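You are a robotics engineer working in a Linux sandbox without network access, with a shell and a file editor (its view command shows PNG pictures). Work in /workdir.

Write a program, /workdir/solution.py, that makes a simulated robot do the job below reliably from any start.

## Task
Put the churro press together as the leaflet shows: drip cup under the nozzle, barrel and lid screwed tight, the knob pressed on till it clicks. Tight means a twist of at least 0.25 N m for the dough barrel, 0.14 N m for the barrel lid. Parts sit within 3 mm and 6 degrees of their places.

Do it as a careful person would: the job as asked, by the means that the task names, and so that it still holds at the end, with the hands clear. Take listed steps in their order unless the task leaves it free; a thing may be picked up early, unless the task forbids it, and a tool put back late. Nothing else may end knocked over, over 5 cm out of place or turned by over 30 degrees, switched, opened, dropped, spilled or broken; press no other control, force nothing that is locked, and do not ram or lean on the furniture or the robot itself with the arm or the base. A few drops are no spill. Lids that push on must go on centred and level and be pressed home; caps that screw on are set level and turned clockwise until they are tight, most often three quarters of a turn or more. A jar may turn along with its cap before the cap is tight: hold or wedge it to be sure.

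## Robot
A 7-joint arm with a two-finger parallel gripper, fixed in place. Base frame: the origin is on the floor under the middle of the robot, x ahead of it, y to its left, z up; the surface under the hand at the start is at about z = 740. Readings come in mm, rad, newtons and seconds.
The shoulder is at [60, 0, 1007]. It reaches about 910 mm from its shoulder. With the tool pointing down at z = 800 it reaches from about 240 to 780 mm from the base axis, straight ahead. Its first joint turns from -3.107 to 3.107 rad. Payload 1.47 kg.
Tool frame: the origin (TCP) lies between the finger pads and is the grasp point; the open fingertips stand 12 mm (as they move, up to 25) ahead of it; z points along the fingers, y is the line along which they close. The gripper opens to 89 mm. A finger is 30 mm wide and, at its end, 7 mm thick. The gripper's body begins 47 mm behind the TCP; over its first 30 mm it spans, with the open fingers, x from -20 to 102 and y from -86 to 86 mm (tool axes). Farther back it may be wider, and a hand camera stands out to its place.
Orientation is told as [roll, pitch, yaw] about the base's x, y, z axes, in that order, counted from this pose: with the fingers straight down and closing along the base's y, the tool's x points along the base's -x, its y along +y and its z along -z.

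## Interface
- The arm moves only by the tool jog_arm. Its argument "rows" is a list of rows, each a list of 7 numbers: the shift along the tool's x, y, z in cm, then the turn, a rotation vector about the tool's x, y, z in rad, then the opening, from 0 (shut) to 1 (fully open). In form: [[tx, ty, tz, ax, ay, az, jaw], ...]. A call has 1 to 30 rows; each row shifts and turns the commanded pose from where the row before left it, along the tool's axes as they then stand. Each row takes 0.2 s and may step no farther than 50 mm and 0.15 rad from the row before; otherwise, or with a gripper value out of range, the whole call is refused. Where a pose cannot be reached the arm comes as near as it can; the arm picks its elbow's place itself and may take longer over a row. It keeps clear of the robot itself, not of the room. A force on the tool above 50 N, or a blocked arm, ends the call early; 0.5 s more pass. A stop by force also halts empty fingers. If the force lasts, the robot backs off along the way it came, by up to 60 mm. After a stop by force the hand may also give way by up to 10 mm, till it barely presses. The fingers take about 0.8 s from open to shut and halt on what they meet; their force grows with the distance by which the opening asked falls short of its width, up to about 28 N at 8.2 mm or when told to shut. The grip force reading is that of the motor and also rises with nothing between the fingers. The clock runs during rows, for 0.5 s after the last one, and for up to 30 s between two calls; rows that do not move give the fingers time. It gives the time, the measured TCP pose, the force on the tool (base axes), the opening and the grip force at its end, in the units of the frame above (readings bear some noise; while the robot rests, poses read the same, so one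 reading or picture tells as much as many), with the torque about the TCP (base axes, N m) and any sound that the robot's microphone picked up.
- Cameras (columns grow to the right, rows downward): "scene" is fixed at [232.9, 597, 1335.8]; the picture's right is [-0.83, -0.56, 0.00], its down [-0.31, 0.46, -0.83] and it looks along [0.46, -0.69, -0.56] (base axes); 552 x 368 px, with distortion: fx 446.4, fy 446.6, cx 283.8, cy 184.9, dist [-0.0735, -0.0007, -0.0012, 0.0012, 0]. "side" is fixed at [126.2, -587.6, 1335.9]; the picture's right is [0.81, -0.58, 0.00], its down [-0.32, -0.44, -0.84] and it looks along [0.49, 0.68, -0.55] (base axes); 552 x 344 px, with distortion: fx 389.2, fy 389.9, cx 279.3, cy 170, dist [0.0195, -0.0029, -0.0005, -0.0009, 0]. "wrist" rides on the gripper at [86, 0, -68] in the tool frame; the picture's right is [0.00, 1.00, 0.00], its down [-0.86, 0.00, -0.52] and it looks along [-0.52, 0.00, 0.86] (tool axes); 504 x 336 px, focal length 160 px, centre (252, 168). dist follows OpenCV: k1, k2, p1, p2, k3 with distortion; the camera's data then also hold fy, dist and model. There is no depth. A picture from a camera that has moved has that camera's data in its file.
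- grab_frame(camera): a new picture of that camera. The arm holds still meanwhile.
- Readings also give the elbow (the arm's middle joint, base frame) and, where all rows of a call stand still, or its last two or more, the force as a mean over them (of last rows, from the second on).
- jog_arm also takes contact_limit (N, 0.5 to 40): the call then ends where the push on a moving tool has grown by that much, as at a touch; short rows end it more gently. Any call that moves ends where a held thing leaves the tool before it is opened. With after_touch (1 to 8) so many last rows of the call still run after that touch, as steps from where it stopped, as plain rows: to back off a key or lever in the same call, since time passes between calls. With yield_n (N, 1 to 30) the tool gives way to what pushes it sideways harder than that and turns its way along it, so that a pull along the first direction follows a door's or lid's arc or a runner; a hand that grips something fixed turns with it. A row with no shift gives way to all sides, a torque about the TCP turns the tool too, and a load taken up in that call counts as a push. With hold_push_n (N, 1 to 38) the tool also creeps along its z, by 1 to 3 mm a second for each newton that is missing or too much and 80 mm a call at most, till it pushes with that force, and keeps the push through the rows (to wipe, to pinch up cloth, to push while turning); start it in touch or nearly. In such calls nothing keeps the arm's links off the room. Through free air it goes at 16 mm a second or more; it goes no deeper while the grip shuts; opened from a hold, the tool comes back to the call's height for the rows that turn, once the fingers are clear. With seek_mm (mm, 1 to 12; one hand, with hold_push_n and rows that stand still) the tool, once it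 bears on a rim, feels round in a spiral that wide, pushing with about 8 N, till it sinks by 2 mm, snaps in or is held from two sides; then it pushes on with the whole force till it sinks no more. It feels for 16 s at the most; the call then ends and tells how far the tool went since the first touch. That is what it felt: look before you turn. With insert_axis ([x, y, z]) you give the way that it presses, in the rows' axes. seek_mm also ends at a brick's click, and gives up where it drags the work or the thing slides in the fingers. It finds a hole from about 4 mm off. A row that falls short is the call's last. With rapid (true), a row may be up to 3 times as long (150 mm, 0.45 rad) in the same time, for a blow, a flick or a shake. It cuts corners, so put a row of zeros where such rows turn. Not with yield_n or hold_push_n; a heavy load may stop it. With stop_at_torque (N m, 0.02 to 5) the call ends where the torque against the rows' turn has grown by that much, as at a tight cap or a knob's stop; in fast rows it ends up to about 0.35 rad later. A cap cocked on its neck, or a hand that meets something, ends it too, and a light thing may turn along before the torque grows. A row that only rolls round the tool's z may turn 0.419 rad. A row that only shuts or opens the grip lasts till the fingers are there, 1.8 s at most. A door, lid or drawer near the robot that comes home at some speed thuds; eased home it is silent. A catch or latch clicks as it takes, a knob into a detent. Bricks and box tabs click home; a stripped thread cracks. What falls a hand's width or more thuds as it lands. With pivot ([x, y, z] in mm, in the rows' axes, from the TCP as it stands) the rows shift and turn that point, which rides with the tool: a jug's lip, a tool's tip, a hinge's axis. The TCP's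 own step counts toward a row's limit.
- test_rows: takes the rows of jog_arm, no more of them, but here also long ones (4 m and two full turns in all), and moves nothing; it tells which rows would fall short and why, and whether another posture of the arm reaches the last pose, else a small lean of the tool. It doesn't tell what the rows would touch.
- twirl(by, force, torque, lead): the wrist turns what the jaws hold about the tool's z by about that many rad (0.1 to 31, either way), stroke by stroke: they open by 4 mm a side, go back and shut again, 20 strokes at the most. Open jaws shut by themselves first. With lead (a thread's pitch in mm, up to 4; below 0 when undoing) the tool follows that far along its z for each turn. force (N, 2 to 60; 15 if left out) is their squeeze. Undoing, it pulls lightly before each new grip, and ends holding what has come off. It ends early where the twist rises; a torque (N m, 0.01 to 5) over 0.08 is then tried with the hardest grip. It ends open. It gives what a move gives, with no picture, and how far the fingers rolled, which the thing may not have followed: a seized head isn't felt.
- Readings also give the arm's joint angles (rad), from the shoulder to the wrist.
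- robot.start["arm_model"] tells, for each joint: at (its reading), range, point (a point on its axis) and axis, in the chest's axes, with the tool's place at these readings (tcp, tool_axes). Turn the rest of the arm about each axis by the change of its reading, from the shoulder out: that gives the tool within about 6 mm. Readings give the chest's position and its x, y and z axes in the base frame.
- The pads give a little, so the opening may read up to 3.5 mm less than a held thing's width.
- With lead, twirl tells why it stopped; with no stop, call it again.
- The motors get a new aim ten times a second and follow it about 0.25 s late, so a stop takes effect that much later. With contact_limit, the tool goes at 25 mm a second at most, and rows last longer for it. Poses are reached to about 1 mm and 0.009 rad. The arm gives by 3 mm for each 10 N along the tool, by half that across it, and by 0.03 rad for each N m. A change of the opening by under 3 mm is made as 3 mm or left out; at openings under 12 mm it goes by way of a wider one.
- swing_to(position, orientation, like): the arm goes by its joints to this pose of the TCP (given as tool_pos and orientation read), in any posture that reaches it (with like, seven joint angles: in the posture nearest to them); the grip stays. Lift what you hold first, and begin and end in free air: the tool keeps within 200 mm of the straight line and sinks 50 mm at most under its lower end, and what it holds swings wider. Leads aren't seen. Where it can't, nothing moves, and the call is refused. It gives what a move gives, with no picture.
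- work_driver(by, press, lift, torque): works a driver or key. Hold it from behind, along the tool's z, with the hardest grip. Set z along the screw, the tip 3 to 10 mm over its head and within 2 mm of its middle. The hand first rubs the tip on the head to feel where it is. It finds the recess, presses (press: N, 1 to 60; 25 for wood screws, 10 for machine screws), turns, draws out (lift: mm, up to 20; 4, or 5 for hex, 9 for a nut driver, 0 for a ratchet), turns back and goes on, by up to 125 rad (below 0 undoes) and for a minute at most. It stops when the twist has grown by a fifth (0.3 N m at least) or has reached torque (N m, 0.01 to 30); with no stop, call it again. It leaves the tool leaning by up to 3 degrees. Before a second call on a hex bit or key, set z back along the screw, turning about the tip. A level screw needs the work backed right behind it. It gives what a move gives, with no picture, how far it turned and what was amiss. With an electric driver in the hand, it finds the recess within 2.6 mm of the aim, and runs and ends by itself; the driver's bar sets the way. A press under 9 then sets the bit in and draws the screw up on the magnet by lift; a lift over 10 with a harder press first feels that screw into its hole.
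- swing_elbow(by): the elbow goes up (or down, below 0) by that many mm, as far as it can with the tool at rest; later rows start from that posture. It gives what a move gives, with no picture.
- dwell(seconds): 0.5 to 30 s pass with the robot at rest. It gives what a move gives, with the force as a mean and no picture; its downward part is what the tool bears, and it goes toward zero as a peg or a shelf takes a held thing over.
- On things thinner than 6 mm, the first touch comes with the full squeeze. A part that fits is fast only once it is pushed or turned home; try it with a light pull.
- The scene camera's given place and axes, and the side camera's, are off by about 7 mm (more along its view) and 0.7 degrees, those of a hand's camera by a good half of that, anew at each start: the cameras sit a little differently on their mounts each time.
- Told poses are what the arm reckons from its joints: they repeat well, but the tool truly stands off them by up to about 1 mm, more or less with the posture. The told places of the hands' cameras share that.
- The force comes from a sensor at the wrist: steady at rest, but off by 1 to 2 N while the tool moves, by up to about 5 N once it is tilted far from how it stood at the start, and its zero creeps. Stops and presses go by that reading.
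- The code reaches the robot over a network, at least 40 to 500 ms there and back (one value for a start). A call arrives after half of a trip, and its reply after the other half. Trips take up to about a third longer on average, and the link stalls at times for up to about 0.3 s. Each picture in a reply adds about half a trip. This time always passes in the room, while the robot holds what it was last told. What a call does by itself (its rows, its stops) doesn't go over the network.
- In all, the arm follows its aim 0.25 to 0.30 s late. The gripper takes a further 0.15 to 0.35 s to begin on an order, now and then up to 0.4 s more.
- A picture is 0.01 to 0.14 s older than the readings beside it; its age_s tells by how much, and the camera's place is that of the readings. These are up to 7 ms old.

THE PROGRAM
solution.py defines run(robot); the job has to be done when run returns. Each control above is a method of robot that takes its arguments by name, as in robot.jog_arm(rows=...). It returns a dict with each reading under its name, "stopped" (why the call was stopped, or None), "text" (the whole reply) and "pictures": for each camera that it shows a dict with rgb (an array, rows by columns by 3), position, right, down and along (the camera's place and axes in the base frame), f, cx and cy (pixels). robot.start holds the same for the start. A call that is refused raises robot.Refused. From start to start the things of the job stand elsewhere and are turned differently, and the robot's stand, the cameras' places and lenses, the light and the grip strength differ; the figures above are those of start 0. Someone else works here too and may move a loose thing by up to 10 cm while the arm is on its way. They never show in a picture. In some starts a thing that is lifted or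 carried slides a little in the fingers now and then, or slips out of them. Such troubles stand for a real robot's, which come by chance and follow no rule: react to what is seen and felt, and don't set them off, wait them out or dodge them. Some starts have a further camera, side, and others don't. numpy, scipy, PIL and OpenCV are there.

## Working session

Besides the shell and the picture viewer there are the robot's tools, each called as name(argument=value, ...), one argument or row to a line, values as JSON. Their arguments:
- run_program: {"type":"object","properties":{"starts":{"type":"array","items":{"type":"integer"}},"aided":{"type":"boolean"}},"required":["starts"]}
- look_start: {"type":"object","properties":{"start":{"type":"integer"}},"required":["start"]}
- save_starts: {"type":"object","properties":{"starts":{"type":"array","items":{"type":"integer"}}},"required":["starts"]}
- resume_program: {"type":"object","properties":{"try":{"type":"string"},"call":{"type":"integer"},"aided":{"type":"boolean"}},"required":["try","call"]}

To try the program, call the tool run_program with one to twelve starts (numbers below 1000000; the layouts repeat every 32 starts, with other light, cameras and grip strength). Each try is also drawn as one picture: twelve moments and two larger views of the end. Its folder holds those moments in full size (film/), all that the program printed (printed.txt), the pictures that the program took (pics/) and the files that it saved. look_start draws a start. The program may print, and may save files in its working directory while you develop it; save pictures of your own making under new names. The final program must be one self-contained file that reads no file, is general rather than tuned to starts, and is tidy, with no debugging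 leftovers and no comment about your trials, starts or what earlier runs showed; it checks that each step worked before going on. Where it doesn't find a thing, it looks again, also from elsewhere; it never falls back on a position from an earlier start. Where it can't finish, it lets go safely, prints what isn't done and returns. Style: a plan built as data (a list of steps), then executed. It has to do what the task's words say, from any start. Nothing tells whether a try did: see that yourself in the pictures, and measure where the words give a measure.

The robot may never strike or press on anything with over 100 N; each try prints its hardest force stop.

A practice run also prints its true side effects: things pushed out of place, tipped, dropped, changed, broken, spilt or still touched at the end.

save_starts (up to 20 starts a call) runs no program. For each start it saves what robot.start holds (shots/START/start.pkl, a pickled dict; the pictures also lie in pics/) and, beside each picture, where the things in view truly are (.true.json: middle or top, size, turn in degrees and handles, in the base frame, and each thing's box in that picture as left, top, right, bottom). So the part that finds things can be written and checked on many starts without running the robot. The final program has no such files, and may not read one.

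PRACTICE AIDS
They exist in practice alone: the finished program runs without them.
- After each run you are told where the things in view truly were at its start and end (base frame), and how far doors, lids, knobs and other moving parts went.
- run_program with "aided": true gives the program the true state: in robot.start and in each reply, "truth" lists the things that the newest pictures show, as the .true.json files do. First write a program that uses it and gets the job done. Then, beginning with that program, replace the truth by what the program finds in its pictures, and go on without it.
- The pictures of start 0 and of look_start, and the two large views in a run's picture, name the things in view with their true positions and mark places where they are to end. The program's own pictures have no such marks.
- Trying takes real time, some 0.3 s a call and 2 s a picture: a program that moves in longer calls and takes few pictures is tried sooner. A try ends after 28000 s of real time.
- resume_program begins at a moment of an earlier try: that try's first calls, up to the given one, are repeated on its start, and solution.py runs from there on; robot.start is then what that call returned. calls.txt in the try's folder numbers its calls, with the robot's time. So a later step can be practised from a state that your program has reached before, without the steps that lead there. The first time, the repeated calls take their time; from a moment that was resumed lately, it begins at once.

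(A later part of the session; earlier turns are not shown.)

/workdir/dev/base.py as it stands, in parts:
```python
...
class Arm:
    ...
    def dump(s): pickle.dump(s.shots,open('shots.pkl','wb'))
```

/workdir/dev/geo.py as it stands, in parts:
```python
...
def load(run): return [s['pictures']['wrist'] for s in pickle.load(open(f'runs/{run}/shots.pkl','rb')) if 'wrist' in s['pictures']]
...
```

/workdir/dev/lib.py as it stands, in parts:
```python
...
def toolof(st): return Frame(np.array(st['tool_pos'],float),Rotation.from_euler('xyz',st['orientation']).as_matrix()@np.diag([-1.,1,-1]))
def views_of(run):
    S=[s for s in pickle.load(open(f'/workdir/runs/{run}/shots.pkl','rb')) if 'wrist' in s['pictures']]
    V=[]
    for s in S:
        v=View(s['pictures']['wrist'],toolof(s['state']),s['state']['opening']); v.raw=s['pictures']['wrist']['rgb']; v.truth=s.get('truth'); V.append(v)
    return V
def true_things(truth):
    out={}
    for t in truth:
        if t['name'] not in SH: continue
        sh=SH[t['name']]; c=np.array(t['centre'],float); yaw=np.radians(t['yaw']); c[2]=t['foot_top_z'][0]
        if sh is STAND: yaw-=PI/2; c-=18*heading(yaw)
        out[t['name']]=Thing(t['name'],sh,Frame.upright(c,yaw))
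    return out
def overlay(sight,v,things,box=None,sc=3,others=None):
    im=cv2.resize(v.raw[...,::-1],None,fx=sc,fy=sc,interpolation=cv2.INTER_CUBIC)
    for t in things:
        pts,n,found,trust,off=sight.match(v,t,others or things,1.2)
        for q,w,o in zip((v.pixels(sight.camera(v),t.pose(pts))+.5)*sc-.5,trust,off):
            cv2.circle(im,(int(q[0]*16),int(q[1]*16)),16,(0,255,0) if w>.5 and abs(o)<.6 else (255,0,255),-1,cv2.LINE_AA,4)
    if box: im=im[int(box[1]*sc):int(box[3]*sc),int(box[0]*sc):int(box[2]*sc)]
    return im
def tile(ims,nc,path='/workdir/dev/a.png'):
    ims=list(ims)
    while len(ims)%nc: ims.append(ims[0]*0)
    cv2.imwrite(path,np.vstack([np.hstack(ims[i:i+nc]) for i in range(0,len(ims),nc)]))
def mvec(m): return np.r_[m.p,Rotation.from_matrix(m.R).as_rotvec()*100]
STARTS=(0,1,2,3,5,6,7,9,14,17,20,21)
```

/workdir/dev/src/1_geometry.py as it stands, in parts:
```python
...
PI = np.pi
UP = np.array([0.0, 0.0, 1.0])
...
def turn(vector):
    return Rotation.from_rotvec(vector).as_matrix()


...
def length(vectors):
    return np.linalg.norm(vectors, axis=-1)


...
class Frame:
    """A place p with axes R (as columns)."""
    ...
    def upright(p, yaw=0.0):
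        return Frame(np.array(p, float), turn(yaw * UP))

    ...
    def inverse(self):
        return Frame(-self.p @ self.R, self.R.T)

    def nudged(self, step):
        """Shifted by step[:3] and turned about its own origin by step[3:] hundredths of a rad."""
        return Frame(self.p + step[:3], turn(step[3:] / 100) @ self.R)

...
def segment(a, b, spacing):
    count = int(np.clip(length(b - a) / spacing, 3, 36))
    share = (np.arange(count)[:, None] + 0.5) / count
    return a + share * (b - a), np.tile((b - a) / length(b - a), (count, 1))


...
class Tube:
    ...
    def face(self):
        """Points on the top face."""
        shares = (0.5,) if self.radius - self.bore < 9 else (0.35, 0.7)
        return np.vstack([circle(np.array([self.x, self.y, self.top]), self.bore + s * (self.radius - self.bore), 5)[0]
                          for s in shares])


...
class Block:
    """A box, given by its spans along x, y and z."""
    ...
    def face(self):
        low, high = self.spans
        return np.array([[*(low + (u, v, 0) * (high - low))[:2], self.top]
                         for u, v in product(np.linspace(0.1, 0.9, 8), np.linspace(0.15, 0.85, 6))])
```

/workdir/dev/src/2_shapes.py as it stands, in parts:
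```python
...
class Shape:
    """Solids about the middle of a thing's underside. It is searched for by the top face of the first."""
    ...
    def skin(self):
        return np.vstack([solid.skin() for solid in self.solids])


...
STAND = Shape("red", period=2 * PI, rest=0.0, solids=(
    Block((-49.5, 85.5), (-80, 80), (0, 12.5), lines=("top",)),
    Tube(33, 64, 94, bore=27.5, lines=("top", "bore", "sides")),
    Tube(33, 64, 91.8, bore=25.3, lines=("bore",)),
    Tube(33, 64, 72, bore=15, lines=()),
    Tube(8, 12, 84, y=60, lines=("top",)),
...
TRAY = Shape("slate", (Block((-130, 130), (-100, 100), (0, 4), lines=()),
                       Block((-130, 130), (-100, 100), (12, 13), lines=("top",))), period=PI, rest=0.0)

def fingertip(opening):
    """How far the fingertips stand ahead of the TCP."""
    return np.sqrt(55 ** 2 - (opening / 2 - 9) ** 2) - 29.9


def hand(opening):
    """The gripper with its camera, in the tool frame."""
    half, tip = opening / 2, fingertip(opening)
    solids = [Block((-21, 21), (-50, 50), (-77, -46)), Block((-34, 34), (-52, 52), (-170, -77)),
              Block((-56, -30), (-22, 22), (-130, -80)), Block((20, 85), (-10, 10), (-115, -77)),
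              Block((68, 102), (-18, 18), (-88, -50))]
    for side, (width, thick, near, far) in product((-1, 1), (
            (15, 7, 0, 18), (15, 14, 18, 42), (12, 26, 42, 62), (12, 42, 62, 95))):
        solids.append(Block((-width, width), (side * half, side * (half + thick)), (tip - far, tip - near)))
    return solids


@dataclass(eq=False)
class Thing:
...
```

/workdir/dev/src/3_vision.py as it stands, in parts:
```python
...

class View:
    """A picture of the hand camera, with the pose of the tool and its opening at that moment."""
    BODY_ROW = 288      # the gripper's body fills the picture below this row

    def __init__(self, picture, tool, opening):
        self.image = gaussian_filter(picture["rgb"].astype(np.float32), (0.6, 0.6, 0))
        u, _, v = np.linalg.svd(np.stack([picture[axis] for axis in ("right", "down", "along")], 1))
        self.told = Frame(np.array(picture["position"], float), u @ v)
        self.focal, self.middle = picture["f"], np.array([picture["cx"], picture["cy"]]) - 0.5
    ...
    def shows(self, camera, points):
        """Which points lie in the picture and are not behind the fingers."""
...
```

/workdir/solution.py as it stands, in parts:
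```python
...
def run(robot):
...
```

```bash
cd /workdir && python - <<'E'
import re
p='dev/src/3_vision.py'; s=open(p).read()
s=s[:s.index('class View:')]+'''def camera_frame(picture):
    u, _, v = np.linalg.svd(np.stack([picture[axis] for axis in ("right", "down", "along")], 1))
    return Frame(np.array(picture["position"], float), u @ v)


class View:
    """A picture of the hand camera; rig is that camera's told pose on the tool."""
    BODY_ROW = 288      # the gripper's body fills the picture below this row

    def __init__(self, picture, rig, opening):
        self.image = gaussian_filter(picture["rgb"].astype(np.float32), (0.6, 0.6, 0))
        self.focal, self.middle = picture["f"], np.array([picture["cx"], picture["cy"]]) - 0.5
        self.told = camera_frame(picture)
        self.tool = self.told @ rig.inverse()
        self.hand = Thing("fingers", Shape("black", (*fingers(opening), Pads(opening))), self.tool)

    def pixels(self, camera, points):
        seen = camera.local(points)
        return self.middle + self.focal * seen[..., :2] / np.maximum(seen[..., 2:], 1.0)

    def frames(self, camera, points):
        """Which points lie inside the picture."""
        column, row = np.moveaxis(self.pixels(camera, points), -1, 0)
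        return ((camera.local(points)[..., 2] > 20) & (row > 4) & (row < self.BODY_ROW)
                & (column > 4) & (column < self.image.shape[1] - 5))

    def colours(self, pixels):
        where = [pixels[..., 1], pixels[..., 0]]
        return np.stack([map_coordinates(self.image[..., k], where, order=1, mode="nearest") for k in range(3)], -1)

    def edges(self, pixels, normals, reach):
        """Offset (px) and contrast of the best colour edge along each normal."""
        grain = max(0.25, reach / 10)
        steps = grain * np.arange(-np.ceil(reach / grain) - 4, np.ceil(reach / grain) + 5)
        colours = self.colours(pixels[:, None] + normals[:, None] * steps[:, None])
        slope, steps = length(colours[:, 4:] - colours[:, :-4]), steps[2:-2]
        peaks = (slope[:, 1:-1] >= slope[:, 2:]) & (slope[:, 1:-1] > slope[:, :-2])
        worth = slope[:, 1:-1] * peaks * np.exp(-(steps[1:-1] / reach) ** 2)
        rows, best = np.arange(len(pixels)), worth.argmax(1) + 1
        before, peak, after = (slope[rows, best + k] for k in (-1, 0, 1))
        between = np.clip(0.5 * (before - after) / np.minimum(before - 2 * peak + after, -1e-6), -1, 1)
        return steps[best] + grain * between, peak * peaks.any(1)


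class Sight:
    """Finds things in views and measures them by their edges."""

    def __init__(self):
        self.mount = Frame.upright((0, 0, 0))     # where the camera truly sits, in its told frame

    def camera(self, view):
        return view.told @ self.mount

    def visible(self, view, thing, points, others):
        camera = self.camera(view)
        free = view.frames(camera, points)
        for other in {thing, view.hand, *others} if thing is not view.hand else ():
            local, eye = other.pose.local(points), other.pose.local(camera.p)
            for solid in other.shape.solids:
                free &= ~solid.hides(local, eye, -0.15 if other is thing else 0.6)
        return free

    def match(self, view, thing, others, reach):
        """The thing's visible edge points (in its own frame), each with the edge found next to it."""
        camera = self.camera(view)
        eye = thing.pose.local(camera.p)
        spacing = 3 * length(eye - thing.pose.local(thing.pose.p)) / view.focal
        points, tangents = (np.vstack(rows) for rows in zip(
            *(line for solid in thing.shape.solids for line in solid.edges(eye, spacing))))
        free = self.visible(view, thing, thing.pose(points), others)
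        points, tangents = points[free], tangents[free]
        pixels = view.pixels(camera, thing.pose(points))
        along = view.pixels(camera, thing.pose(points + 0.1 * tangents)) - pixels
        normals = along[:, ::-1] * (1, -1) / (length(along)[:, None] + 1e-9)
        offset, contrast = view.edges(pixels, normals, reach)
        return points, normals, pixels + normals * offset[:, None], contrast ** 2 / (contrast ** 2 + 6 ** 2), offset

    def fit(self, views, freedoms, others=(), mount=None, reaches=(3.5, 2.2, 1.5, 1.2)):
        """Moves things till their edges lie on those in the views.

        freedoms tells for each thing how it may move: six rows of steps as for Frame.nudged, each as
        large as is plausible. With mount, such rows for the camera, that is fitted along with them.
        """
        things = list(freedoms)
        others = {*things, *others}
        starts, mount_start = [thing.pose for thing in things], self.mount
        bases = [*freedoms.values(), np.zeros((6, 6)) if mount is None else mount]
        state = np.zeros((len(bases), 6))
        for reach in reaches:
            matches = [(view, thing, self.match(view, thing, others, reach))
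                       for view in views for thing in things + [view.hand] * (mount is not None)]
            for _ in range(3):
                normal, pull = np.eye(state.size), -state.ravel()
                for view, thing, (points, normals, found, trust, _) in matches:
                    camera, pose = self.camera(view), thing.pose
                    seen = camera.local(pose(points))
                    miss = ((view.pixels(camera, pose(points)) - found) * normals).sum(1)
                    slope = np.c_[normals, -(normals * seen[:, :2]).sum(1) / seen[:, 2]] * view.focal / seen[:, 2:]
                    rows = np.zeros((len(points), *state.shape))
                    rows[:, -1] = -np.c_[slope, np.cross(seen, slope) / 100] @ bases[-1].T
                    if thing in freedoms:
                        way = slope @ camera.R.T
                        rows[:, things.index(thing)] = np.c_[way, np.cross(points @ pose.R.T, way) / 100] @ freedoms[thing].T
                    rows = rows.reshape(-1, state.size)
                    weight = 2 * trust / (1 + (miss / (0.25 * reach)) ** 2)
                    normal += rows.T @ (weight[:, None] * rows)
                    pull = pull - rows.T @ (weight * miss)
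                state += np.linalg.solve(normal, pull).reshape(state.shape)
                for thing, start, base, amounts in zip(things, starts, bases, state):
                    thing.pose = start.nudged(amounts @ base)
                self.mount = mount_start.nudged(state[-1] @ bases[-1])

    def support(self, views, thing, others=()):
        """The share of the thing's visible edges that the views bear out; 0 if too little of it shows."""
        matches = [self.match(view, thing, others, 1.2) for view in views]
        marks = np.concatenate([trust * np.exp(-(offset / 0.7) ** 2) for *_, trust, offset in matches])
        return marks.sum() / max(len(marks), 16)

    def find_mount(self, views):
        """Places the camera on the hand by the outline of the open fingers."""
        tries = []
        for shift in product((-5, 5), (0,), (-12, 0, 12)):
            self.mount = Frame.upright(shift)
            self.fit(views, {}, mount=np.diag([6, 6, 10, 0, 0, 1.0]), reaches=(10, 7, 5, 3, 2))
            tries.append((sum(self.support([view], view.hand) for view in views), self.mount))
        self.mount = max(tries, key=lambda entry: entry[0])[1]
'''
s=s.replace("length(eye - thing.pose.local(thing.pose.p))","length(eye)")
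open(p,'w').write(s)
p='dev/src/2_shapes.py'; s=open(p).read()
a=s.index('def hand(opening):'); b=s.index('@dataclass(eq=False)')
s=s[:a]+'''def fingers(opening):
    """The fingers with their links, in the tool frame."""
    half, tip = opening / 2, fingertip(opening)
    return [Block((-width, width), (side * half, side * (half + thick)), (tip - far, tip - near), lines=())
            for side in (-1, 1)
            for width, thick, near, far in ((15, 7.5, 0, 18), (15, 14, 18, 42), (12, 26, 42, 62), (12, 42, 62, 95))]


HAND_BODY = (Block((-21, 21), (-50, 50), (-77, -46)), Block((-34, 34), (-52, 52), (-170, -77)),
             Block((-56, -30), (-22, 22), (-130, -80)), Block((20, 85), (-10, 10), (-115, -77)),
             Block((68, 102), (-18, 18), (-88, -50)))


@dataclass(frozen=True)
class Pads:
    """The outline of the finger pads as the hand camera sees it."""
    opening: float
    LINES = np.array([((11, 0, -2.4), (-11, 0, -2.4)), ((-14, 0, -6), (-14, 0, -34)), ((15, 3, -2.2), (15, 5.5, -2.2)),
                      ((15, 7.7, -4), (15, 7.7, -16)), ((15, 8.8, -22), (15, 8.8, -40))])

    def edges(self, eye, spacing):
        lines = self.LINES + (0, self.opening / 2, fingertip(self.opening))
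        return [segment(*(line * (1, side, 1)), spacing) for line in lines for side in (-1, 1)]

    def hides(self, points, eye, grow):
        return np.zeros(len(points), bool)


'''+s[b:]
open(p,'w').write(s)
p='dev/lib.py'; s=open(p).read()
s=s.replace("    V=[]\n","    V=[]; st=pickle.load(open(f'/workdir/shots/{run.split(\"start\")[1]}/start.pkl','rb')); rig=toolof(st).inverse()@camera_frame(st['pictures']['wrist'])\n").replace("toolof(s['state']),s['state']","rig,s['state']")
open(p,'w').write(s)
E
cat > dev/t.py <<'E'
exec(open('/workdir/dev/lib.py').read())
print(fingertip(88.7))
for s in STARTS:
    V=views_of(f'009_start{s}'); T=true_things(V[1].truth); T0=true_things(V[1].truth); S=Sight(); t0=time.time()
    S.find_mount(V[:3]); m0=mvec(S.mount); t1=time.time()-t0; su=S.support(V[1:2],V[1].hand)
    fr={t:np.diag([5,5,.0,0,0,5 if t.shape.period else 0]) for t in T.values()}
    S.fit(V[:3],fr,mount=np.diag([2,2,2,1,1,.5]),reaches=(5,3.5,2.2,1.5)); m1=mvec(S.mount)
    e1=np.array([(T[n].pose.p-T0[n].pose.p)[:2] for n in T])
    S.fit(V,fr,mount=np.diag([2,2,2,1,1,.5]),reaches=(3.5,2.2,1.5,1.2))
    e=np.array([(T[n].pose.p-T0[n].pose.p)[:2] for n in T])
    print(s,m0,f'{su:.2f}',m1,mvec(S.mount),f'{e1.std(0).mean():.2f}',e1.mean(0),e.mean(0),f"{np.mean([S.support(V,T[n],T.values()) for n in T]):.2f} {S.support(V[1:2],V[1].hand):.2f}")
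E
python dev/t.py
```

```text
12.235228728464257
0 [-1.78 -0.18  3.2   0.    0.    0.69] 0.89 [-1.09 -0.6   3.49 -0.45 -0.4   1.1 ] [-1.1  -0.21  3.3  -0.08 -0.41  1.1 ] 0.35 [-1.06  0.31] [-0.12  0.34] 0.69 0.90
1 [ 2.4  -1.24 -0.4   0.    0.    0.09] 0.89 [ 1.95 -1.03 -0.61  0.17  0.25 -0.19] [ 1.91 -1.11 -0.65  0.06  0.3  -0.18] 0.50 [0.36 1.11] [0.3  0.88] 0.62 0.87
2 [ 4.18 -2.09 -7.12  0.    0.    0.68] 0.88 [ 3.87 -1.18 -7.96  0.8   0.22  0.55] [ 3.81 -1.77 -7.63  0.18  0.17  0.44] 0.86 [ 0.73 -0.07] [-0.67  0.36] 0.66 0.82
3 [ 0.16  1.72 -0.16  0.    0.   -0.68] 0.91 [ 0.92  2.42 -0.56  0.75 -0.59 -0.5 ] [ 0.97  2.23 -0.25  0.69 -0.58 -0.4 ] 0.83 [ 0.76 -0.55] [ 0.49 -0.52] 0.68 0.88
5 [-5.7   0.32  6.36  0.    0.   -0.53] 0.82 [-4.97  0.09  6.49 -0.15 -0.42 -0.02] [-4.95  0.07  6.5  -0.13 -0.43 -0.02] 0.32 [-0.22  0.22] [-0.13  0.19] 0.69 0.80
6 [-1.78 -0.65  1.67  0.    0.   -0.18] 0.91 [-2.17  0.02  1.55  0.76  0.24 -0.38] [-2.23  0.23  1.54  1.01  0.27 -0.39] 0.45 [-0.18 -0.76] [ 0.36 -0.89] 0.70 0.85
7 [-0.31  2.27  2.11  0.    0.    0.67] 0.93 [-0.05  1.72  2.54 -0.53 -0.23  0.66] [-0.13  1.79  2.79 -0.01 -0.14  0.68] 0.46 [-1.59  0.74] [-0.22  0.3 ] 0.70 0.72
9 [-2.3   1.37 -1.65  0.    0.   -0.14] 0.88 [-2.11  2.51 -1.99  1.26 -0.02  0.21] [-2.08  2.28 -1.98  1.02 -0.13  0.09] 0.55 [ 0.18 -1.39] [-0.31 -0.81] 0.66 0.85
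14 [ 3.03 -1.18 -3.04  0.    0.    1.52] 0.87 [ 1.73 -1.51 -2.96 -0.36  0.95  1.19] [ 1.79 -1.77 -2.88 -0.52  0.9   1.16] 0.40 [ 0.12 -0.39] [-0.27 -0.17] 0.71 0.91
17 [ 4.61  0.32 -5.42  0.    0.    0.04] 0.88 [ 3.9   0.11 -5.24 -0.13  0.44 -0.3 ] [ 3.92  0.11 -5.21 -0.09  0.41 -0.31] 0.24 [ 0.24 -0.56] [ 0.3  -0.48] 0.72 0.84
20 [ -7.03   2.27 -13.87   0.     0.     0.03] 0.76 [ -6.3    2.47 -13.98   0.22  -0.42   0.45] [ -6.25   2.3  -14.19   0.08  -0.46   0.45] 0.33 [-0.63  0.28] [-0.64  0.2 ] 0.60 0.75
21 [-3.23 -1.51 -0.88  0.    0.   -0.01] 0.88 [-2.72 -0.69 -1.11  0.95 -0.29  0.25] [-2.69 -0.9  -1.1   0.88 -0.33  0.25] 0.21 [-0.31  0.17] [-0.37  0.26] 0.68 0.87
```

```bash
cd /workdir && cat > dev/t.py <<'E'
exec(open('/workdir/dev/lib.py').read())
C={}; cal={}
for s in STARTS:
    V=views_of(f'009_start{s}'); T=true_things(V[1].truth); S=Sight()
    S.find_mount(V[:3])
    fr={t:np.diag([5,5,.0,0,0,5 if t.shape.period else 0]) for t in T.values()}
    S.fit(V[:3],fr,mount=np.diag([2,2,2,1,1,.5]),reaches=(5,3.5,2.2,1.5)); S.fit(V,fr,mount=np.diag([2,2,2,1,1,.5]))
    cal[s]=mvec(S.mount).tolist()
    TT=list(T.values())
    for t in V[1].truth:
        if 'tray' in t['name']: T['tray'+t['name']]=Thing('tray',TRAY,Frame.upright((*t['centre'][:2],740),np.radians(t['yaw']+90)))
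    T['table']=Thing('table',Shape('x',(Block((-100,0),(-400,400),(0,.1)),)),Frame.upright((500,0,740)))
    for v in V:
        for t in T.values():
            p=t.pose(t.shape.solids[0].face()); ok=S.visible(v,t,p,TT)
            if ok.sum()>8: C.setdefault(t.name,[]).append(np.median(v.colours(v.pixels(S.camera(v),p[ok])),0))
json.dump(cal,open('dev/cal.json','w'))
for n,c in C.items():
    c=np.array(c); su=c.sum(1)+30; f=np.c_[(c[:,0]-c[:,1])/su,(c[:,1]-c[:,2])/su,np.log(su/3)]
    print(n.ljust(14),len(c),*[np.percentile(f[:,k],[0,10,50,90,100]) for k in range(3)])
E
python dev/t.py
```

```text
press stand    72 [0.05 0.22 0.32 0.38 0.43] [-0.02 -0.    0.02  0.04  0.04] [3.89 4.08 4.6  5.11 5.48]
drip cup       60 [-0.03 -0.02 -0.    0.    0.02] [-0.01 -0.01 -0.    0.02  0.04] [4.82 5.24 5.39 5.5  5.58]
star nozzle    55 [-0.02  0.07  0.11  0.14  0.16] [-0.01  0.19  0.22  0.24  0.25] [4.18 4.21 4.35 4.76 5.5 ]
sealing ring   62 [0.05 0.13 0.17 0.2  0.24] [0.09 0.11 0.13 0.15 0.17] [4.67 4.9  5.09 5.22 5.33]
plunger        58 [-0.03 -0.03 -0.    0.    0.02] [-0.01 -0.01  0.    0.03  0.03] [5.34 5.44 5.51 5.58 5.58]
cross handle   58 [0.   0.02 0.05 0.07 0.08] [0.05 0.07 0.09 0.12 0.12] [5.2  5.24 5.33 5.46 5.53]
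barrel lid     56 [0.17 0.24 0.36 0.4  0.43] [-0.    0.01  0.02  0.04  0.05] [4.38 4.74 4.84 5.08 5.27]
top knob       53 [-0.04 -0.03 -0.01  0.01  0.03] [-0.03 -0.03 -0.01  0.02  0.04] [4.18 4.3  4.43 4.59 4.77]
dough barrel   20 [-0.02 -0.02  0.    0.02  0.02] [-0.01 -0.01  0.    0.03  0.04] [4.95 5.08 5.26 5.47 5.51]
```

```bash
cd /workdir && python - <<'E'
p='dev/src/1_geometry.py'; s=open(p).read()
s+='''

@dataclass(frozen=True)
class Rim(Block):
    """The low wall round a tray."""
    WALL = 8

    def hides(self, points, eye, grow):
        return np.zeros(len(points), bool)

    def distance(self, points):
        low, high = self.spans
        inside = np.minimum(points - low, high - points)[..., :2].min(-1)
        return np.maximum(super().distance(points), inside - self.WALL)
'''
open(p,'w').write(s)
p='dev/src/2_shapes.py'; s=open(p).read()
a=s.index('TRAY = '); b=s.index('def fingertip')
s=s[:a]+'''TRAY = Shape("slate", (Rim((-130, 130), (-100, 100), (0, 13), lines=("top",)),), period=PI, rest=0.0)


'''+s[b:]
s=s.replace('''@dataclass(frozen=True)
class Shape:''','''# Middle and spread of each colour in (red - green) / sum, (green - blue) / sum and log brightness.
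COLOURS = {"red": ((0.33, 0.02, 4.7), (0.13, 0.04, 0.9)), "white": ((0.0, 0.0, 5.5), (0.035, 0.035, 0.35)),
           "brass": ((0.10, 0.22, 4.6), (0.06, 0.06, 0.7)), "orange": ((0.18, 0.13, 5.05), (0.05, 0.05, 0.5)),
           "wood": ((0.05, 0.10, 5.35), (0.04, 0.045, 0.3)), "black": ((0.0, 0.0, 3.6), (0.05, 0.05, 0.7)),
           "steel": ((0.0, 0.0, 5.1), (0.05, 0.05, 0.7)), "slate": ((-0.02, -0.02, 4.7), (0.04, 0.04, 0.6))}


@dataclass(frozen=True)
class Shape:''')
open(p,'w').write(s)
p='dev/src/3_vision.py'; s=open(p).read()
s=s.replace('''class View:''','''def likeness(rgb, colour):
    """How well pixels fit a named colour, from 0 to 1."""
    total = rgb.sum(-1) + 30
    traits = np.stack([(rgb[..., 0] - rgb[..., 1]) / total, (rgb[..., 1] - rgb[..., 2]) / total, np.log(total / 3)], -1)
    middle, spread = COLOURS[colour]
    return np.exp(-0.5 * (((traits - middle) / spread) ** 2).sum(-1))


class View:''')
s+='''
    def tint(self, views, thing, others=()):
        """How well the visible part of the thing's top face has its colour."""
        points = thing.pose(thing.shape.solids[0].face())
        marks = np.concatenate([likeness(view.colours(view.pixels(
            self.camera(view), points[self.visible(view, thing, points, others)])), thing.shape.colour) for view in views])
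        return marks.sum() / max(len(marks), 4)

    def guesses(self, views, shape, height, low, high, count):
        """The likeliest upright poses of a shape between two corners, by its top's outline and colour."""
        cell, face = 2.0, shape.solids[0]
        outline, tangents = (np.vstack(rows) for rows in zip(*face.edges(1e4 * UP, 1.0)))
        size = int(length(outline[:, :2]).max() / cell) + 2
        grid = np.stack(np.meshgrid(*(np.arange(a - size * cell, b + size * cell, cell) for a, b in zip(low, high)),
                                    [height + outline[:, 2].max()], indexing="ij"), -1)[:, :, 0]
        maps, cover = 0.0, 0.0
        for view in views:
            camera = self.camera(view)
            rgb = cv2.remap(view.image, view.pixels(camera, grid).astype(np.float32), None, cv2.INTER_LINEAR)
            dx, dy = np.gradient(rgb, axis=(0, 1))
            xx, xy, yy = (gaussian_filter((a * b).sum(-1), 0.8) for a, b in ((dx, dx), (dx, dy), (dy, dy)))
            shown = view.frames(camera, grid)
            traits = [(yy - xx) / (xx + yy + 60), -2 * xy / (xx + yy + 60), likeness(rgb, shape.colour)]
            maps, cover = maps + shown * np.stack(traits), cover + shown
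        maps = (maps / np.maximum(cover, 1)).astype(np.float32)

        def average(layer, points, weights):
            kernel = np.zeros((2 * size + 1, 2 * size + 1), np.float32)
            np.add.at(kernel, tuple(np.round(points[:, :2] / cell).astype(int).T + size), weights / len(points))
            return cv2.filter2D(maps[layer], -1, kernel, borderType=cv2.BORDER_CONSTANT)

        yaws = np.arange(0, PI, 0.06) if shape.period else np.zeros(1)
        scores = []
        for yaw in yaws:
            axes, angles = turn(yaw * UP).T, 2 * (np.arctan2(tangents[:, 1], tangents[:, 0]) + yaw)
            edge = average(0, outline @ axes, np.cos(angles)) + average(1, outline @ axes, np.sin(angles))
            scores.append(np.maximum(edge, 0) * (0.1 + average(2, face.face() @ axes, 1.0)))
        best, which = np.max(scores, 0)[size:-size, size:-size], np.argmax(scores, 0)[size:-size, size:-size]
        places, poses = grid[size:-size, size:-size, :2], []
        for _ in range(count):
            peak = np.unravel_index(best.argmax(), best.shape)
            poses.append((Frame.upright((*places[peak], height), yaws[which[peak]]),best[peak]))
            best[length(places - places[peak]) < 0.7 * size * cell] = 0
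        return poses
'''
open(p,'w').write(s)
E
cat >> dev/lib.py <<'E'
def sight_of(s):
    S=Sight(); S.mount=Frame.upright((0,0,0)).nudged(np.array(json.load(open('/workdir/dev/cal.json'))[str(s)])); return S
E
cat > dev/t.py <<'E'
exec(open('/workdir/dev/lib.py').read())
res={}
for s in STARTS:
    V=views_of(f'009_start{s}'); T=true_things(V[1].truth); S=Sight(); S.find_mount(V[:3])
    for t in V[1].truth:
        if 'tray' in t['name']: T[t['name']]=Thing('tray',TRAY,Frame.upright((*t['centre'][:2],740),np.radians(t['yaw']+90)))
    for n,t in T.items():
        t0=time.time(); sh=t.shape; c=t.pose.p
        if sh is STAND: sh=replace(STAND,solids=(Block((-67.5,67.5),(-80,80),(0,12.5),lines=('top',)),)); c=t.pose((18,0,0))
        g=S.guesses(V[:3],sh,740+sh.rest,(400,-540),(840,540),3)
        d=[length((p.p-c)[:2]) for p,_ in g]; k=int(np.argmin(d))
        res.setdefault(n,[]).append(f"{k}:{d[k]:.0f} {g[k][1]:.2f}/{max(x[1] for i,x in enumerate(g) if i!=k and not (sh is TRAY and i<2)):.2f}")
        if s==0: print(n,round(time.time()-t0,2),end='; ')
print()
for n,r in res.items(): print(n.ljust(16),' | '.join(r))
E
python dev/t.py
```

```text
press stand 2.34; drip cup 0.16; star nozzle 0.15; sealing ring 0.15; plunger 0.14; cross handle 1.67; dough barrel 0.15; barrel lid 0.16; top knob 0.14; grey parts tray 2.57; grey spares tray 3.92; 
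press stand      0:2 0.45/0.18 | 0:2 0.41/0.16 | 0:1 0.52/0.18 | 0:1 0.49/0.18 | 0:0 0.48/0.16 | 0:2 0.45/0.18 | 0:2 0.53/0.19 | 0:3 0.52/0.19 | 0:1 0.53/0.18 | 0:2 0.47/0.17 | 0:1 0.51/0.17 | 0:3 0.58/0.19
drip cup         0:1 0.86/0.26 | 0:3 0.53/0.12 | 0:1 0.84/0.16 | 0:3 0.76/0.20 | 0:2 0.90/0.15 | 0:2 0.78/0.16 | 0:1 0.98/0.20 | 0:2 0.71/0.22 | 0:3 0.62/0.14 | 0:1 0.65/0.11 | 0:1 0.85/0.14 | 0:2 0.84/0.16
star nozzle      0:1 0.84/0.21 | 0:1 0.74/0.16 | 0:1 0.69/0.12 | 0:2 0.52/0.15 | 0:1 0.82/0.15 | 0:2 0.79/0.14 | 0:1 0.83/0.18 | 0:3 0.56/0.14 | 0:4 0.76/0.15 | 0:3 0.55/0.16 | 0:4 0.73/0.16 | 0:4 0.79/0.17
sealing ring     0:4 0.21/0.09 | 0:2 0.66/0.07 | 0:1 0.65/0.09 | 0:1 0.74/0.07 | 0:3 0.77/0.08 | 0:1 0.71/0.09 | 0:1 0.71/0.09 | 0:3 0.50/0.07 | 0:4 0.79/0.07 | 0:2 0.71/0.10 | 0:3 0.76/0.09 | 0:3 0.67/0.08
plunger          0:1 0.82/0.60 | 0:1 0.61/0.30 | 0:1 0.79/0.55 | 0:1 0.62/0.58 | 0:0 0.75/0.64 | 0:1 0.81/0.51 | 0:2 0.82/0.69 | 0:3 0.54/0.49 | 0:4 0.74/0.39 | 0:1 0.54/0.34 | 0:3 0.72/0.60 | 0:3 0.76/0.58
cross handle     0:0 0.33/0.29 | 0:2 0.73/0.15 | 0:3 0.80/0.22 | 0:4 0.76/0.22 | 0:2 0.75/0.17 | 0:3 0.74/0.21 | 0:0 0.74/0.18 | 0:2 0.72/0.19 | 0:3 0.79/0.16 | 0:0 0.71/0.17 | 0:1 0.80/0.18 | 0:2 0.63/0.14
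dough barrel     0:1 0.81/0.54 | 0:2 0.87/0.33 | 0:1 0.91/0.46 | 0:1 0.82/0.41 | 0:1 0.90/0.42 | 0:0 0.86/0.42 | 0:1 0.87/0.43 | 0:2 0.87/0.41 | 0:4 0.82/0.42 | 0:1 0.59/0.37 | 0:3 0.84/0.39 | 0:3 0.89/0.36
barrel lid       0:2 0.86/0.23 | 0:2 0.88/0.20 | 0:2 0.85/0.21 | 0:4 0.71/0.27 | 0:2 0.77/0.20 | 0:3 0.88/0.20 | 0:0 0.77/0.20 | 0:2 0.91/0.24 | 0:4 0.83/0.24 | 0:2 0.63/0.20 | 0:0 0.68/0.19 | 0:2 0.78/0.20
top knob         0:1 0.29/0.23 | 0:2 0.35/0.23 | 0:1 0.41/0.21 | 0:4 0.47/0.36 | 0:1 0.40/0.31 | 0:2 0.40/0.21 | 0:2 0.39/0.30 | 0:3 0.34/0.28 | 0:2 0.51/0.27 | 0:1 0.38/0.24 | 0:1 0.45/0.25 | 0:1 0.39/0.30
grey parts tray  1:2 0.51/0.13 | 1:2 0.49/0.14 | 1:1 0.55/0.14 | 1:2 0.40/0.13 | 1:2 0.50/0.15 | 1:2 0.57/0.15 | 1:3 0.56/0.15 | 1:4 0.48/0.15 | 0:4 0.61/0.13 | 1:1 0.29/0.08 | 1:5 0.40/0.13 | 1:3 0.50/0.13
grey spares tray 0:2 0.54/0.13 | 0:4 0.51/0.14 | 0:3 0.60/0.14 | 0:1 0.53/0.13 | 0:2 0.58/0.15 | 0:2 0.59/0.15 | 0:1 0.60/0.15 | 0:5 0.56/0.15 | 1:5 0.54/0.13 | 0:2 0.30/0.08 | 0:1 0.49/0.13 | 0:4 0.55/0.13
```

```bash
cd /workdir && python - <<'E'
p='dev/src/3_vision.py'; s=open(p).read()
a=s.index('    def guesses(')
s=s[:a]+'''    def guesses(self, views, shape, height, area, count):
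        """The likeliest upright poses of a shape within an area, by the outline and colour of its top face."""
        face = shape.solids[0]
        outline, tangents = (np.vstack(rows) for rows in zip(*face.edges(1e4 * UP, 1.0)))
        middle = (outline.min(0) + outline.max(0)) / 2 * (1, 1, 0)
        outline, inside = outline - middle, face.face() - middle
        extent = length(outline[:, :2]).max()
        cell = 2.0 if extent < 70 else 3.0
        size = int(extent / cell) + 2
        grid = np.stack(np.meshgrid(*(np.arange(a - size * cell, b + size * cell, cell) for a, b in zip(*area)),
                                    [height + outline[:, 2].max()], indexing="ij"), -1)[:, :, 0]
        maps, cover = 0.0, 0.0
        for view in views:
            camera = self.camera(view)
            rgb = cv2.remap(view.image, view.pixels(camera, grid).astype(np.float32), None, cv2.INTER_LINEAR)
            dx, dy = np.gradient(rgb, axis=(0, 1))
            xx, xy, yy = (gaussian_filter((a * b).sum(-1), 0.8) for a, b in ((dx, dx), (dx, dy), (dy, dy)))
            shown = view.frames(camera, grid)
            traits = [(yy - xx) / (xx + yy + 60), -2 * xy / (xx + yy + 60), likeness(rgb, shape.colour)]
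            maps, cover = maps + shown * np.stack(traits), cover + shown
        maps = (maps / np.maximum(cover, 1)).astype(np.float32)

        def average(layer, points, weights):
            kernel = np.zeros((2 * size + 1, 2 * size + 1), np.float32)
            np.add.at(kernel, tuple(np.round(points[:, :2] / cell).astype(int).T + size), weights / len(points))
            return cv2.filter2D(maps[layer], -1, kernel)[size:-size, size:-size]

        yaws = np.arange(-PI / 2, PI / 2, 2 * cell / extent) if shape.period else np.zeros(1)
        scores = []
        for yaw in yaws:
            axes, angles = turn(yaw * UP).T, 2 * (np.arctan2(tangents[:, 1], tangents[:, 0]) + yaw)
            edge = average(0, outline @ axes, np.cos(angles)) + average(1, outline @ axes, np.sin(angles))
            scores.append(np.maximum(edge, 0) * (0.1 + average(2, inside @ axes, 1.0)))
        best, which, places = np.max(scores, 0), np.argmax(scores, 0), grid[size:-size, size:-size, :2]
        poses = []
        for _ in range(count):
            peak = np.unravel_index(best.argmax(), best.shape)
            for flip in (0, PI) if shape.period > PI else (0,):
                poses.append(Frame.upright((*places[peak], height), yaws[which[peak]] + flip) @ Frame.upright(-middle))
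            best[length(places - places[peak]) < 0.7 * extent] = 0
        return poses

    def candidates(self, views, thing, others, area):
        found = []
        for pose in self.guesses(views, thing.shape, TABLE + thing.shape.rest, area, 4):
            guess = replace(thing, pose=pose)
            if all(other.shape.distance(other.pose.local(pose(thing.shape.skin()))).min() > -6 for other in others):
                self.fit(views, {guess: lying(thing.shape)}, others, reaches=(5, 3.5, 2.2, 1.5))
                found.append((self.support(views, guess, others), self.tint(views, guess, others), guess.pose))
        return found


def lying(shape):
    """How a thing that stands upright may be off its supposed pose, as rows for Sight.fit."""
    return np.diag([5, 5, 0 if shape is STAND else 1.5, 0, 0, 5 if shape.period else 0])
'''
open(p,'w').write(s)
p='dev/src/2_shapes.py'; s=open(p).read()
s=s.replace('"orange": ((0.18, 0.13, 5.05), (0.05, 0.05, 0.5))','"orange": ((0.16, 0.13, 5.1), (0.07, 0.05, 0.45))').replace('"wood": ((0.05, 0.10, 5.35), (0.04, 0.045, 0.3))','"wood": ((0.04, 0.09, 5.4), (0.045, 0.05, 0.3))')
s=s.replace('''(0.04, 0.04, 0.6))}''','''(0.04, 0.04, 0.6)),
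           "paper": ((0.0, 0.0, 5.2), (0.04, 0.04, 0.4))}''')
s=s.replace('''

def fingertip''','''
LEAFLET_FOOT = Shape("paper", (Block((0, 20), (-210, 210), (0, 1), lines=("top",)),), period=PI, rest=0.0)
LEAFLET = Shape("paper", (Block((0, 40), (-215, 215), (0, 320)),))
LEAFLET_LEAN = 0.58


def fingertip''',1).replace('rest=0.0)\n\nLEAFLET_FOOT','rest=0.0)\nLEAFLET_FOOT')
open(p,'w').write(s)
E
cat > dev/t.py <<'E'
exec(open('/workdir/dev/lib.py').read())
res={}; AREA=((400,-540),(860,540))
for s in STARTS:
    V=views_of(f'009_start{s}'); T=true_things(V[1].truth); S=Sight(); S.find_mount(V[:3]); known=[]; t0=time.time()
    for n in ('press stand','barrel lid','drip cup','cross handle','dough barrel','plunger','sealing ring','star nozzle','top knob'):
        t=T[n]; c=S.candidates(V[:3],t,known,AREA)
        good=[length((p.p-t.pose.p)[:2])<8 for _,_,p in c]
        tr=[x for x,g in zip(c,good) if g][0]; fa=max([x for x,g in zip(c,good) if not g]+[(0,0,0)],key=lambda x:x[0]*(.2+x[1]))
        res.setdefault(n,[]).append(f"{tr[0]*100:2.0f},{tr[1]*100:2.0f}/{fa[0]*100:2.0f},{fa[1]*100:2.0f}")
        known.append(replace(t,pose=tr[2]))
    g=S.guesses(V[:3],LEAFLET_FOOT,740,((700,-250),(950,250)),1)[0]; L=[t for t in V[1].truth if 'leaflet' in t['name']][0]
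    print(s,round(time.time()-t0,1),g.p,round(np.degrees(g.yaw)),L['centre'],L['yaw'],L['size'])
for n,r in res.items(): print(n.ljust(12),' | '.join(r))
E
python dev/t.py
```

```text
0 6.6 [813.    -6.99 740.  ] 0 [915.0, -4.0, 873.0] -90.0 [420.0, 193.0, 265.0]
1 6.4 [810.   47.3 740. ] -2 [905.0, 43.0, 873.0] -91.0 [420.0, 193.0, 265.0]
2 6.4 [822.  -63.7 740. ] -2 [916.0, -62.0, 873.0] -91.0 [420.0, 193.0, 265.0]
3 6.6 [816.   -78.99 740.  ] 0 [909.0, -67.0, 873.0] -88.0 [420.0, 193.0, 265.0]
5 6.5 [804.  101.3 740. ] -2 [898.0, 93.0, 873.0] -91.0 [420.0, 193.0, 265.0]
6 6.9 [807.02  23.58 740.  ] -3 [906.0, 17.0, 873.0] -93.0 [420.0, 193.0, 265.0]
7 6.4 [813.    32.01 740.  ] 0 [914.0, 38.0, 873.0] -87.0 [420.0, 193.0, 265.0]
9 6.7 [ 816.   -117.99  740.  ] 0 [921.0, -114.0, 873.0] -90.0 [420.0, 193.0, 265.0]
14 6.6 [810.02 -27.42 740.  ] -3 [903.0, -27.0, 873.0] -92.0 [420.0, 193.0, 265.0]
17 6.9 [813.    13.72 740.  ] 2 [907.0, 23.0, 873.0] -88.0 [420.0, 193.0, 265.0]
20 6.7 [822.   161.01 740.  ] 0 [914.0, 124.0, 873.0] -92.0 [420.0, 193.0, 265.0]
21 7.1 [816.    92.01 740.  ] 0 [917.0, 88.0, 873.0] -90.0 [420.0, 193.0, 265.0]
press stand  54,46/36,50 | 51,46/29,49 | 57,60/28,65 | 58,67/32,60 | 54,53/33,55 | 54,61/33,57 | 58,63/36,65 | 44,66/31,62 | 50,67/28,64 | 56,59/34,60 | 47,63/25,66 | 50,67/35,68
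barrel lid   73,88/36,65 | 68,93/29,60 | 72,89/29,78 | 64,72/41,69 | 64,82/33,66 | 80,89/36,75 | 73,81/31,62 | 66,96/31,78 | 74,89/20,80 | 73,64/30,73 | 58,74/35,75 | 69,83/35,79
drip cup     69,91/26,52 | 58,52/38, 6 | 70,90/43,10 | 79,84/44,14 | 67,92/30,17 | 75,79/28,31 | 71,99/27,49 | 65,67/41,18 | 76,71/23,28 | 79,66/27,21 | 53,85/25,44 | 66,84/25,38
cross handle 66,53/27,67 | 72,87/44,54 | 80,87/41,42 | 65,63/35,28 | 66,86/38,52 | 80,85/50,50 | 79,88/45,58 | 78,84/50,50 | 67,80/36,48 | 73,64/35,46 | 68,78/42,52 | 72,79/45,49
dough barrel 59,83/28,87 | 66,89/24,43 | 76,91/23,59 | 69,84/26,59 | 68,98/26,49 | 63,90/22,80 | 66,93/25,52 | 66,86/23,50 | 55,90/28,50 | 66,63/23,49 | 61,82/19,49 | 64,97/24,48
plunger      71,97/28,75 | 64,71/34,56 | 65,97/31,77 | 69,77/26,65 | 65,90/29,76 | 65,97/29,92 | 68,97/26,87 | 62,65/29,59 | 59,95/36,53 | 68,66/35,39 | 59,86/23,82 | 67,88/26,81
sealing ring 71,40/58,11 | 67,88/49, 6 | 67,84/30,41 | 74,81/32,38 | 69,81/53, 8 | 68,90/29,30 | 73,84/52,10 | 71,67/50, 4 | 61,91/35, 5 | 69,74/18,68 | 63,79/48,11 | 73,82/52, 7
star nozzle  77,87/57,17 | 69,81/43,10 | 73,72/51, 6 | 72,51/32,39 | 76,88/20,51 | 73,84/21,51 | 79,88/19,61 | 68,56/67, 9 | 66,84/55, 9 | 69,58/30,44 | 60,81/54,10 | 77,86/50,10
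top knob     59,26/48,15 | 48,34/51,22 | 53,44/49,22 | 51,53/45,32 | 46,42/43,32 | 59,40/56,19 | 55,40/53,30 | 49,36/35,35 | 55,54/51,26 | 57,39/49,25 | 43,49/31,54 | 50,39/45,33
```

```bash
cd /workdir && cat > dev/t.py <<'E'
exec(open('/workdir/dev/lib.py').read())
def crop(S,v,t,r=22,sc=7,mark=True):
    q=v.pixels(S.camera(v),t.pose((0,0,12))).round().astype(int); raw=v.raw; v.raw=(255*(raw/255)**.6).astype('u1')
    im=overlay(S,v,[t] if mark else [],None,sc); v.raw=raw
    im=cv2.copyMakeBorder(im,300,300,300,300,0); return im[300+(q[1]-r)*sc:300+(q[1]+r)*sc,300+(q[0]-r)*sc:300+(q[0]+r)*sc]
ims=[]; V=views_of('008_start0'); S=sight_of(0)
k=Thing('k',KNOB,Frame.upright((727,-270,744))); S.fit([V[11]],{k:lying(KNOB)}); ims+=[crop(S,V[11],k)]
k=Thing('k',KNOB,Frame.upright((653,-30,982))); S.fit([V[21]],{k:lying(KNOB)}); ims+=[crop(S,V[21],k,31,5)[:308,:308]]
for s in (7,6,17):
    V=views_of(f'009_start{s}'); S=sight_of(s); T=true_things(V[1].truth); k=T['top knob']; S.fit(V[:5],{k:lying(KNOB)}); ims+=[crop(S,V[4],k)]
for s in (1,2,6,7,14):
    V=views_of(f'009_start{s}'); S=sight_of(s); T=true_things(V[1].truth); k=T.pop('top knob')
    c=S.candidates(V[:3],k,list(T.values()),((400,-540),(860,540))); print(s,[(round(a,2),round(b,2),p.p.round()) for a,b,p in c])
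    f=max([x for x in c if length(x[2].p-k.pose.p)>10],key=lambda x:x[0]); v=V[int(np.clip(round(f[2].p[1]/190),-1,1))+1]; ims.append(crop(S,v,replace(k,pose=f[2])))
tile(ims,5)
E
python dev/t.py
```

```text
1 [(np.float64(0.47), np.float64(0.33), array([ 728., -270.,  744.])), (np.float64(0.49), np.float64(0.22), array([584., 166., 744.])), (np.float64(0.18), np.float64(0.26), array([ 724., -259.,  744.])), (np.float64(0.39), np.float64(0.21), array([583., 158., 744.]))]
2 [(np.float64(0.54), np.float64(0.44), array([ 729., -331.,  743.])), (np.float64(0.47), np.float64(0.45), array([ 729., -330.,  743.])), (np.float64(0.5), np.float64(0.21), array([583., 115., 743.])), (np.float64(0.46), np.float64(0.15), array([583., 121., 743.]))]
6 [(np.float64(0.61), np.float64(0.39), array([ 729., -269.,  744.])), (np.float64(0.56), np.float64(0.4), array([ 728., -268.,  745.])), (np.float64(0.54), np.float64(0.19), array([586., 164., 744.])), (np.float64(0.24), np.float64(0.34), array([ 539., -188.,  743.]))]
7 [(np.float64(0.57), np.float64(0.41), array([ 727., -170.,  744.])), (np.float64(0.54), np.float64(0.3), array([577., 265., 743.])), (np.float64(0.55), np.float64(0.41), array([ 727., -170.,  744.])), (np.float64(0.3), np.float64(0.45), array([ 533., -234.,  744.]))]
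14 [(np.float64(0.62), np.float64(0.54), array([ 728., -282.,  744.])), (np.float64(0.59), np.float64(0.54), array([ 727., -282.,  744.])), (np.float64(0.5), np.float64(0.26), array([589., 160., 744.])), (np.float64(0.2), np.float64(0.36), array([758., 270., 744.]))]
```

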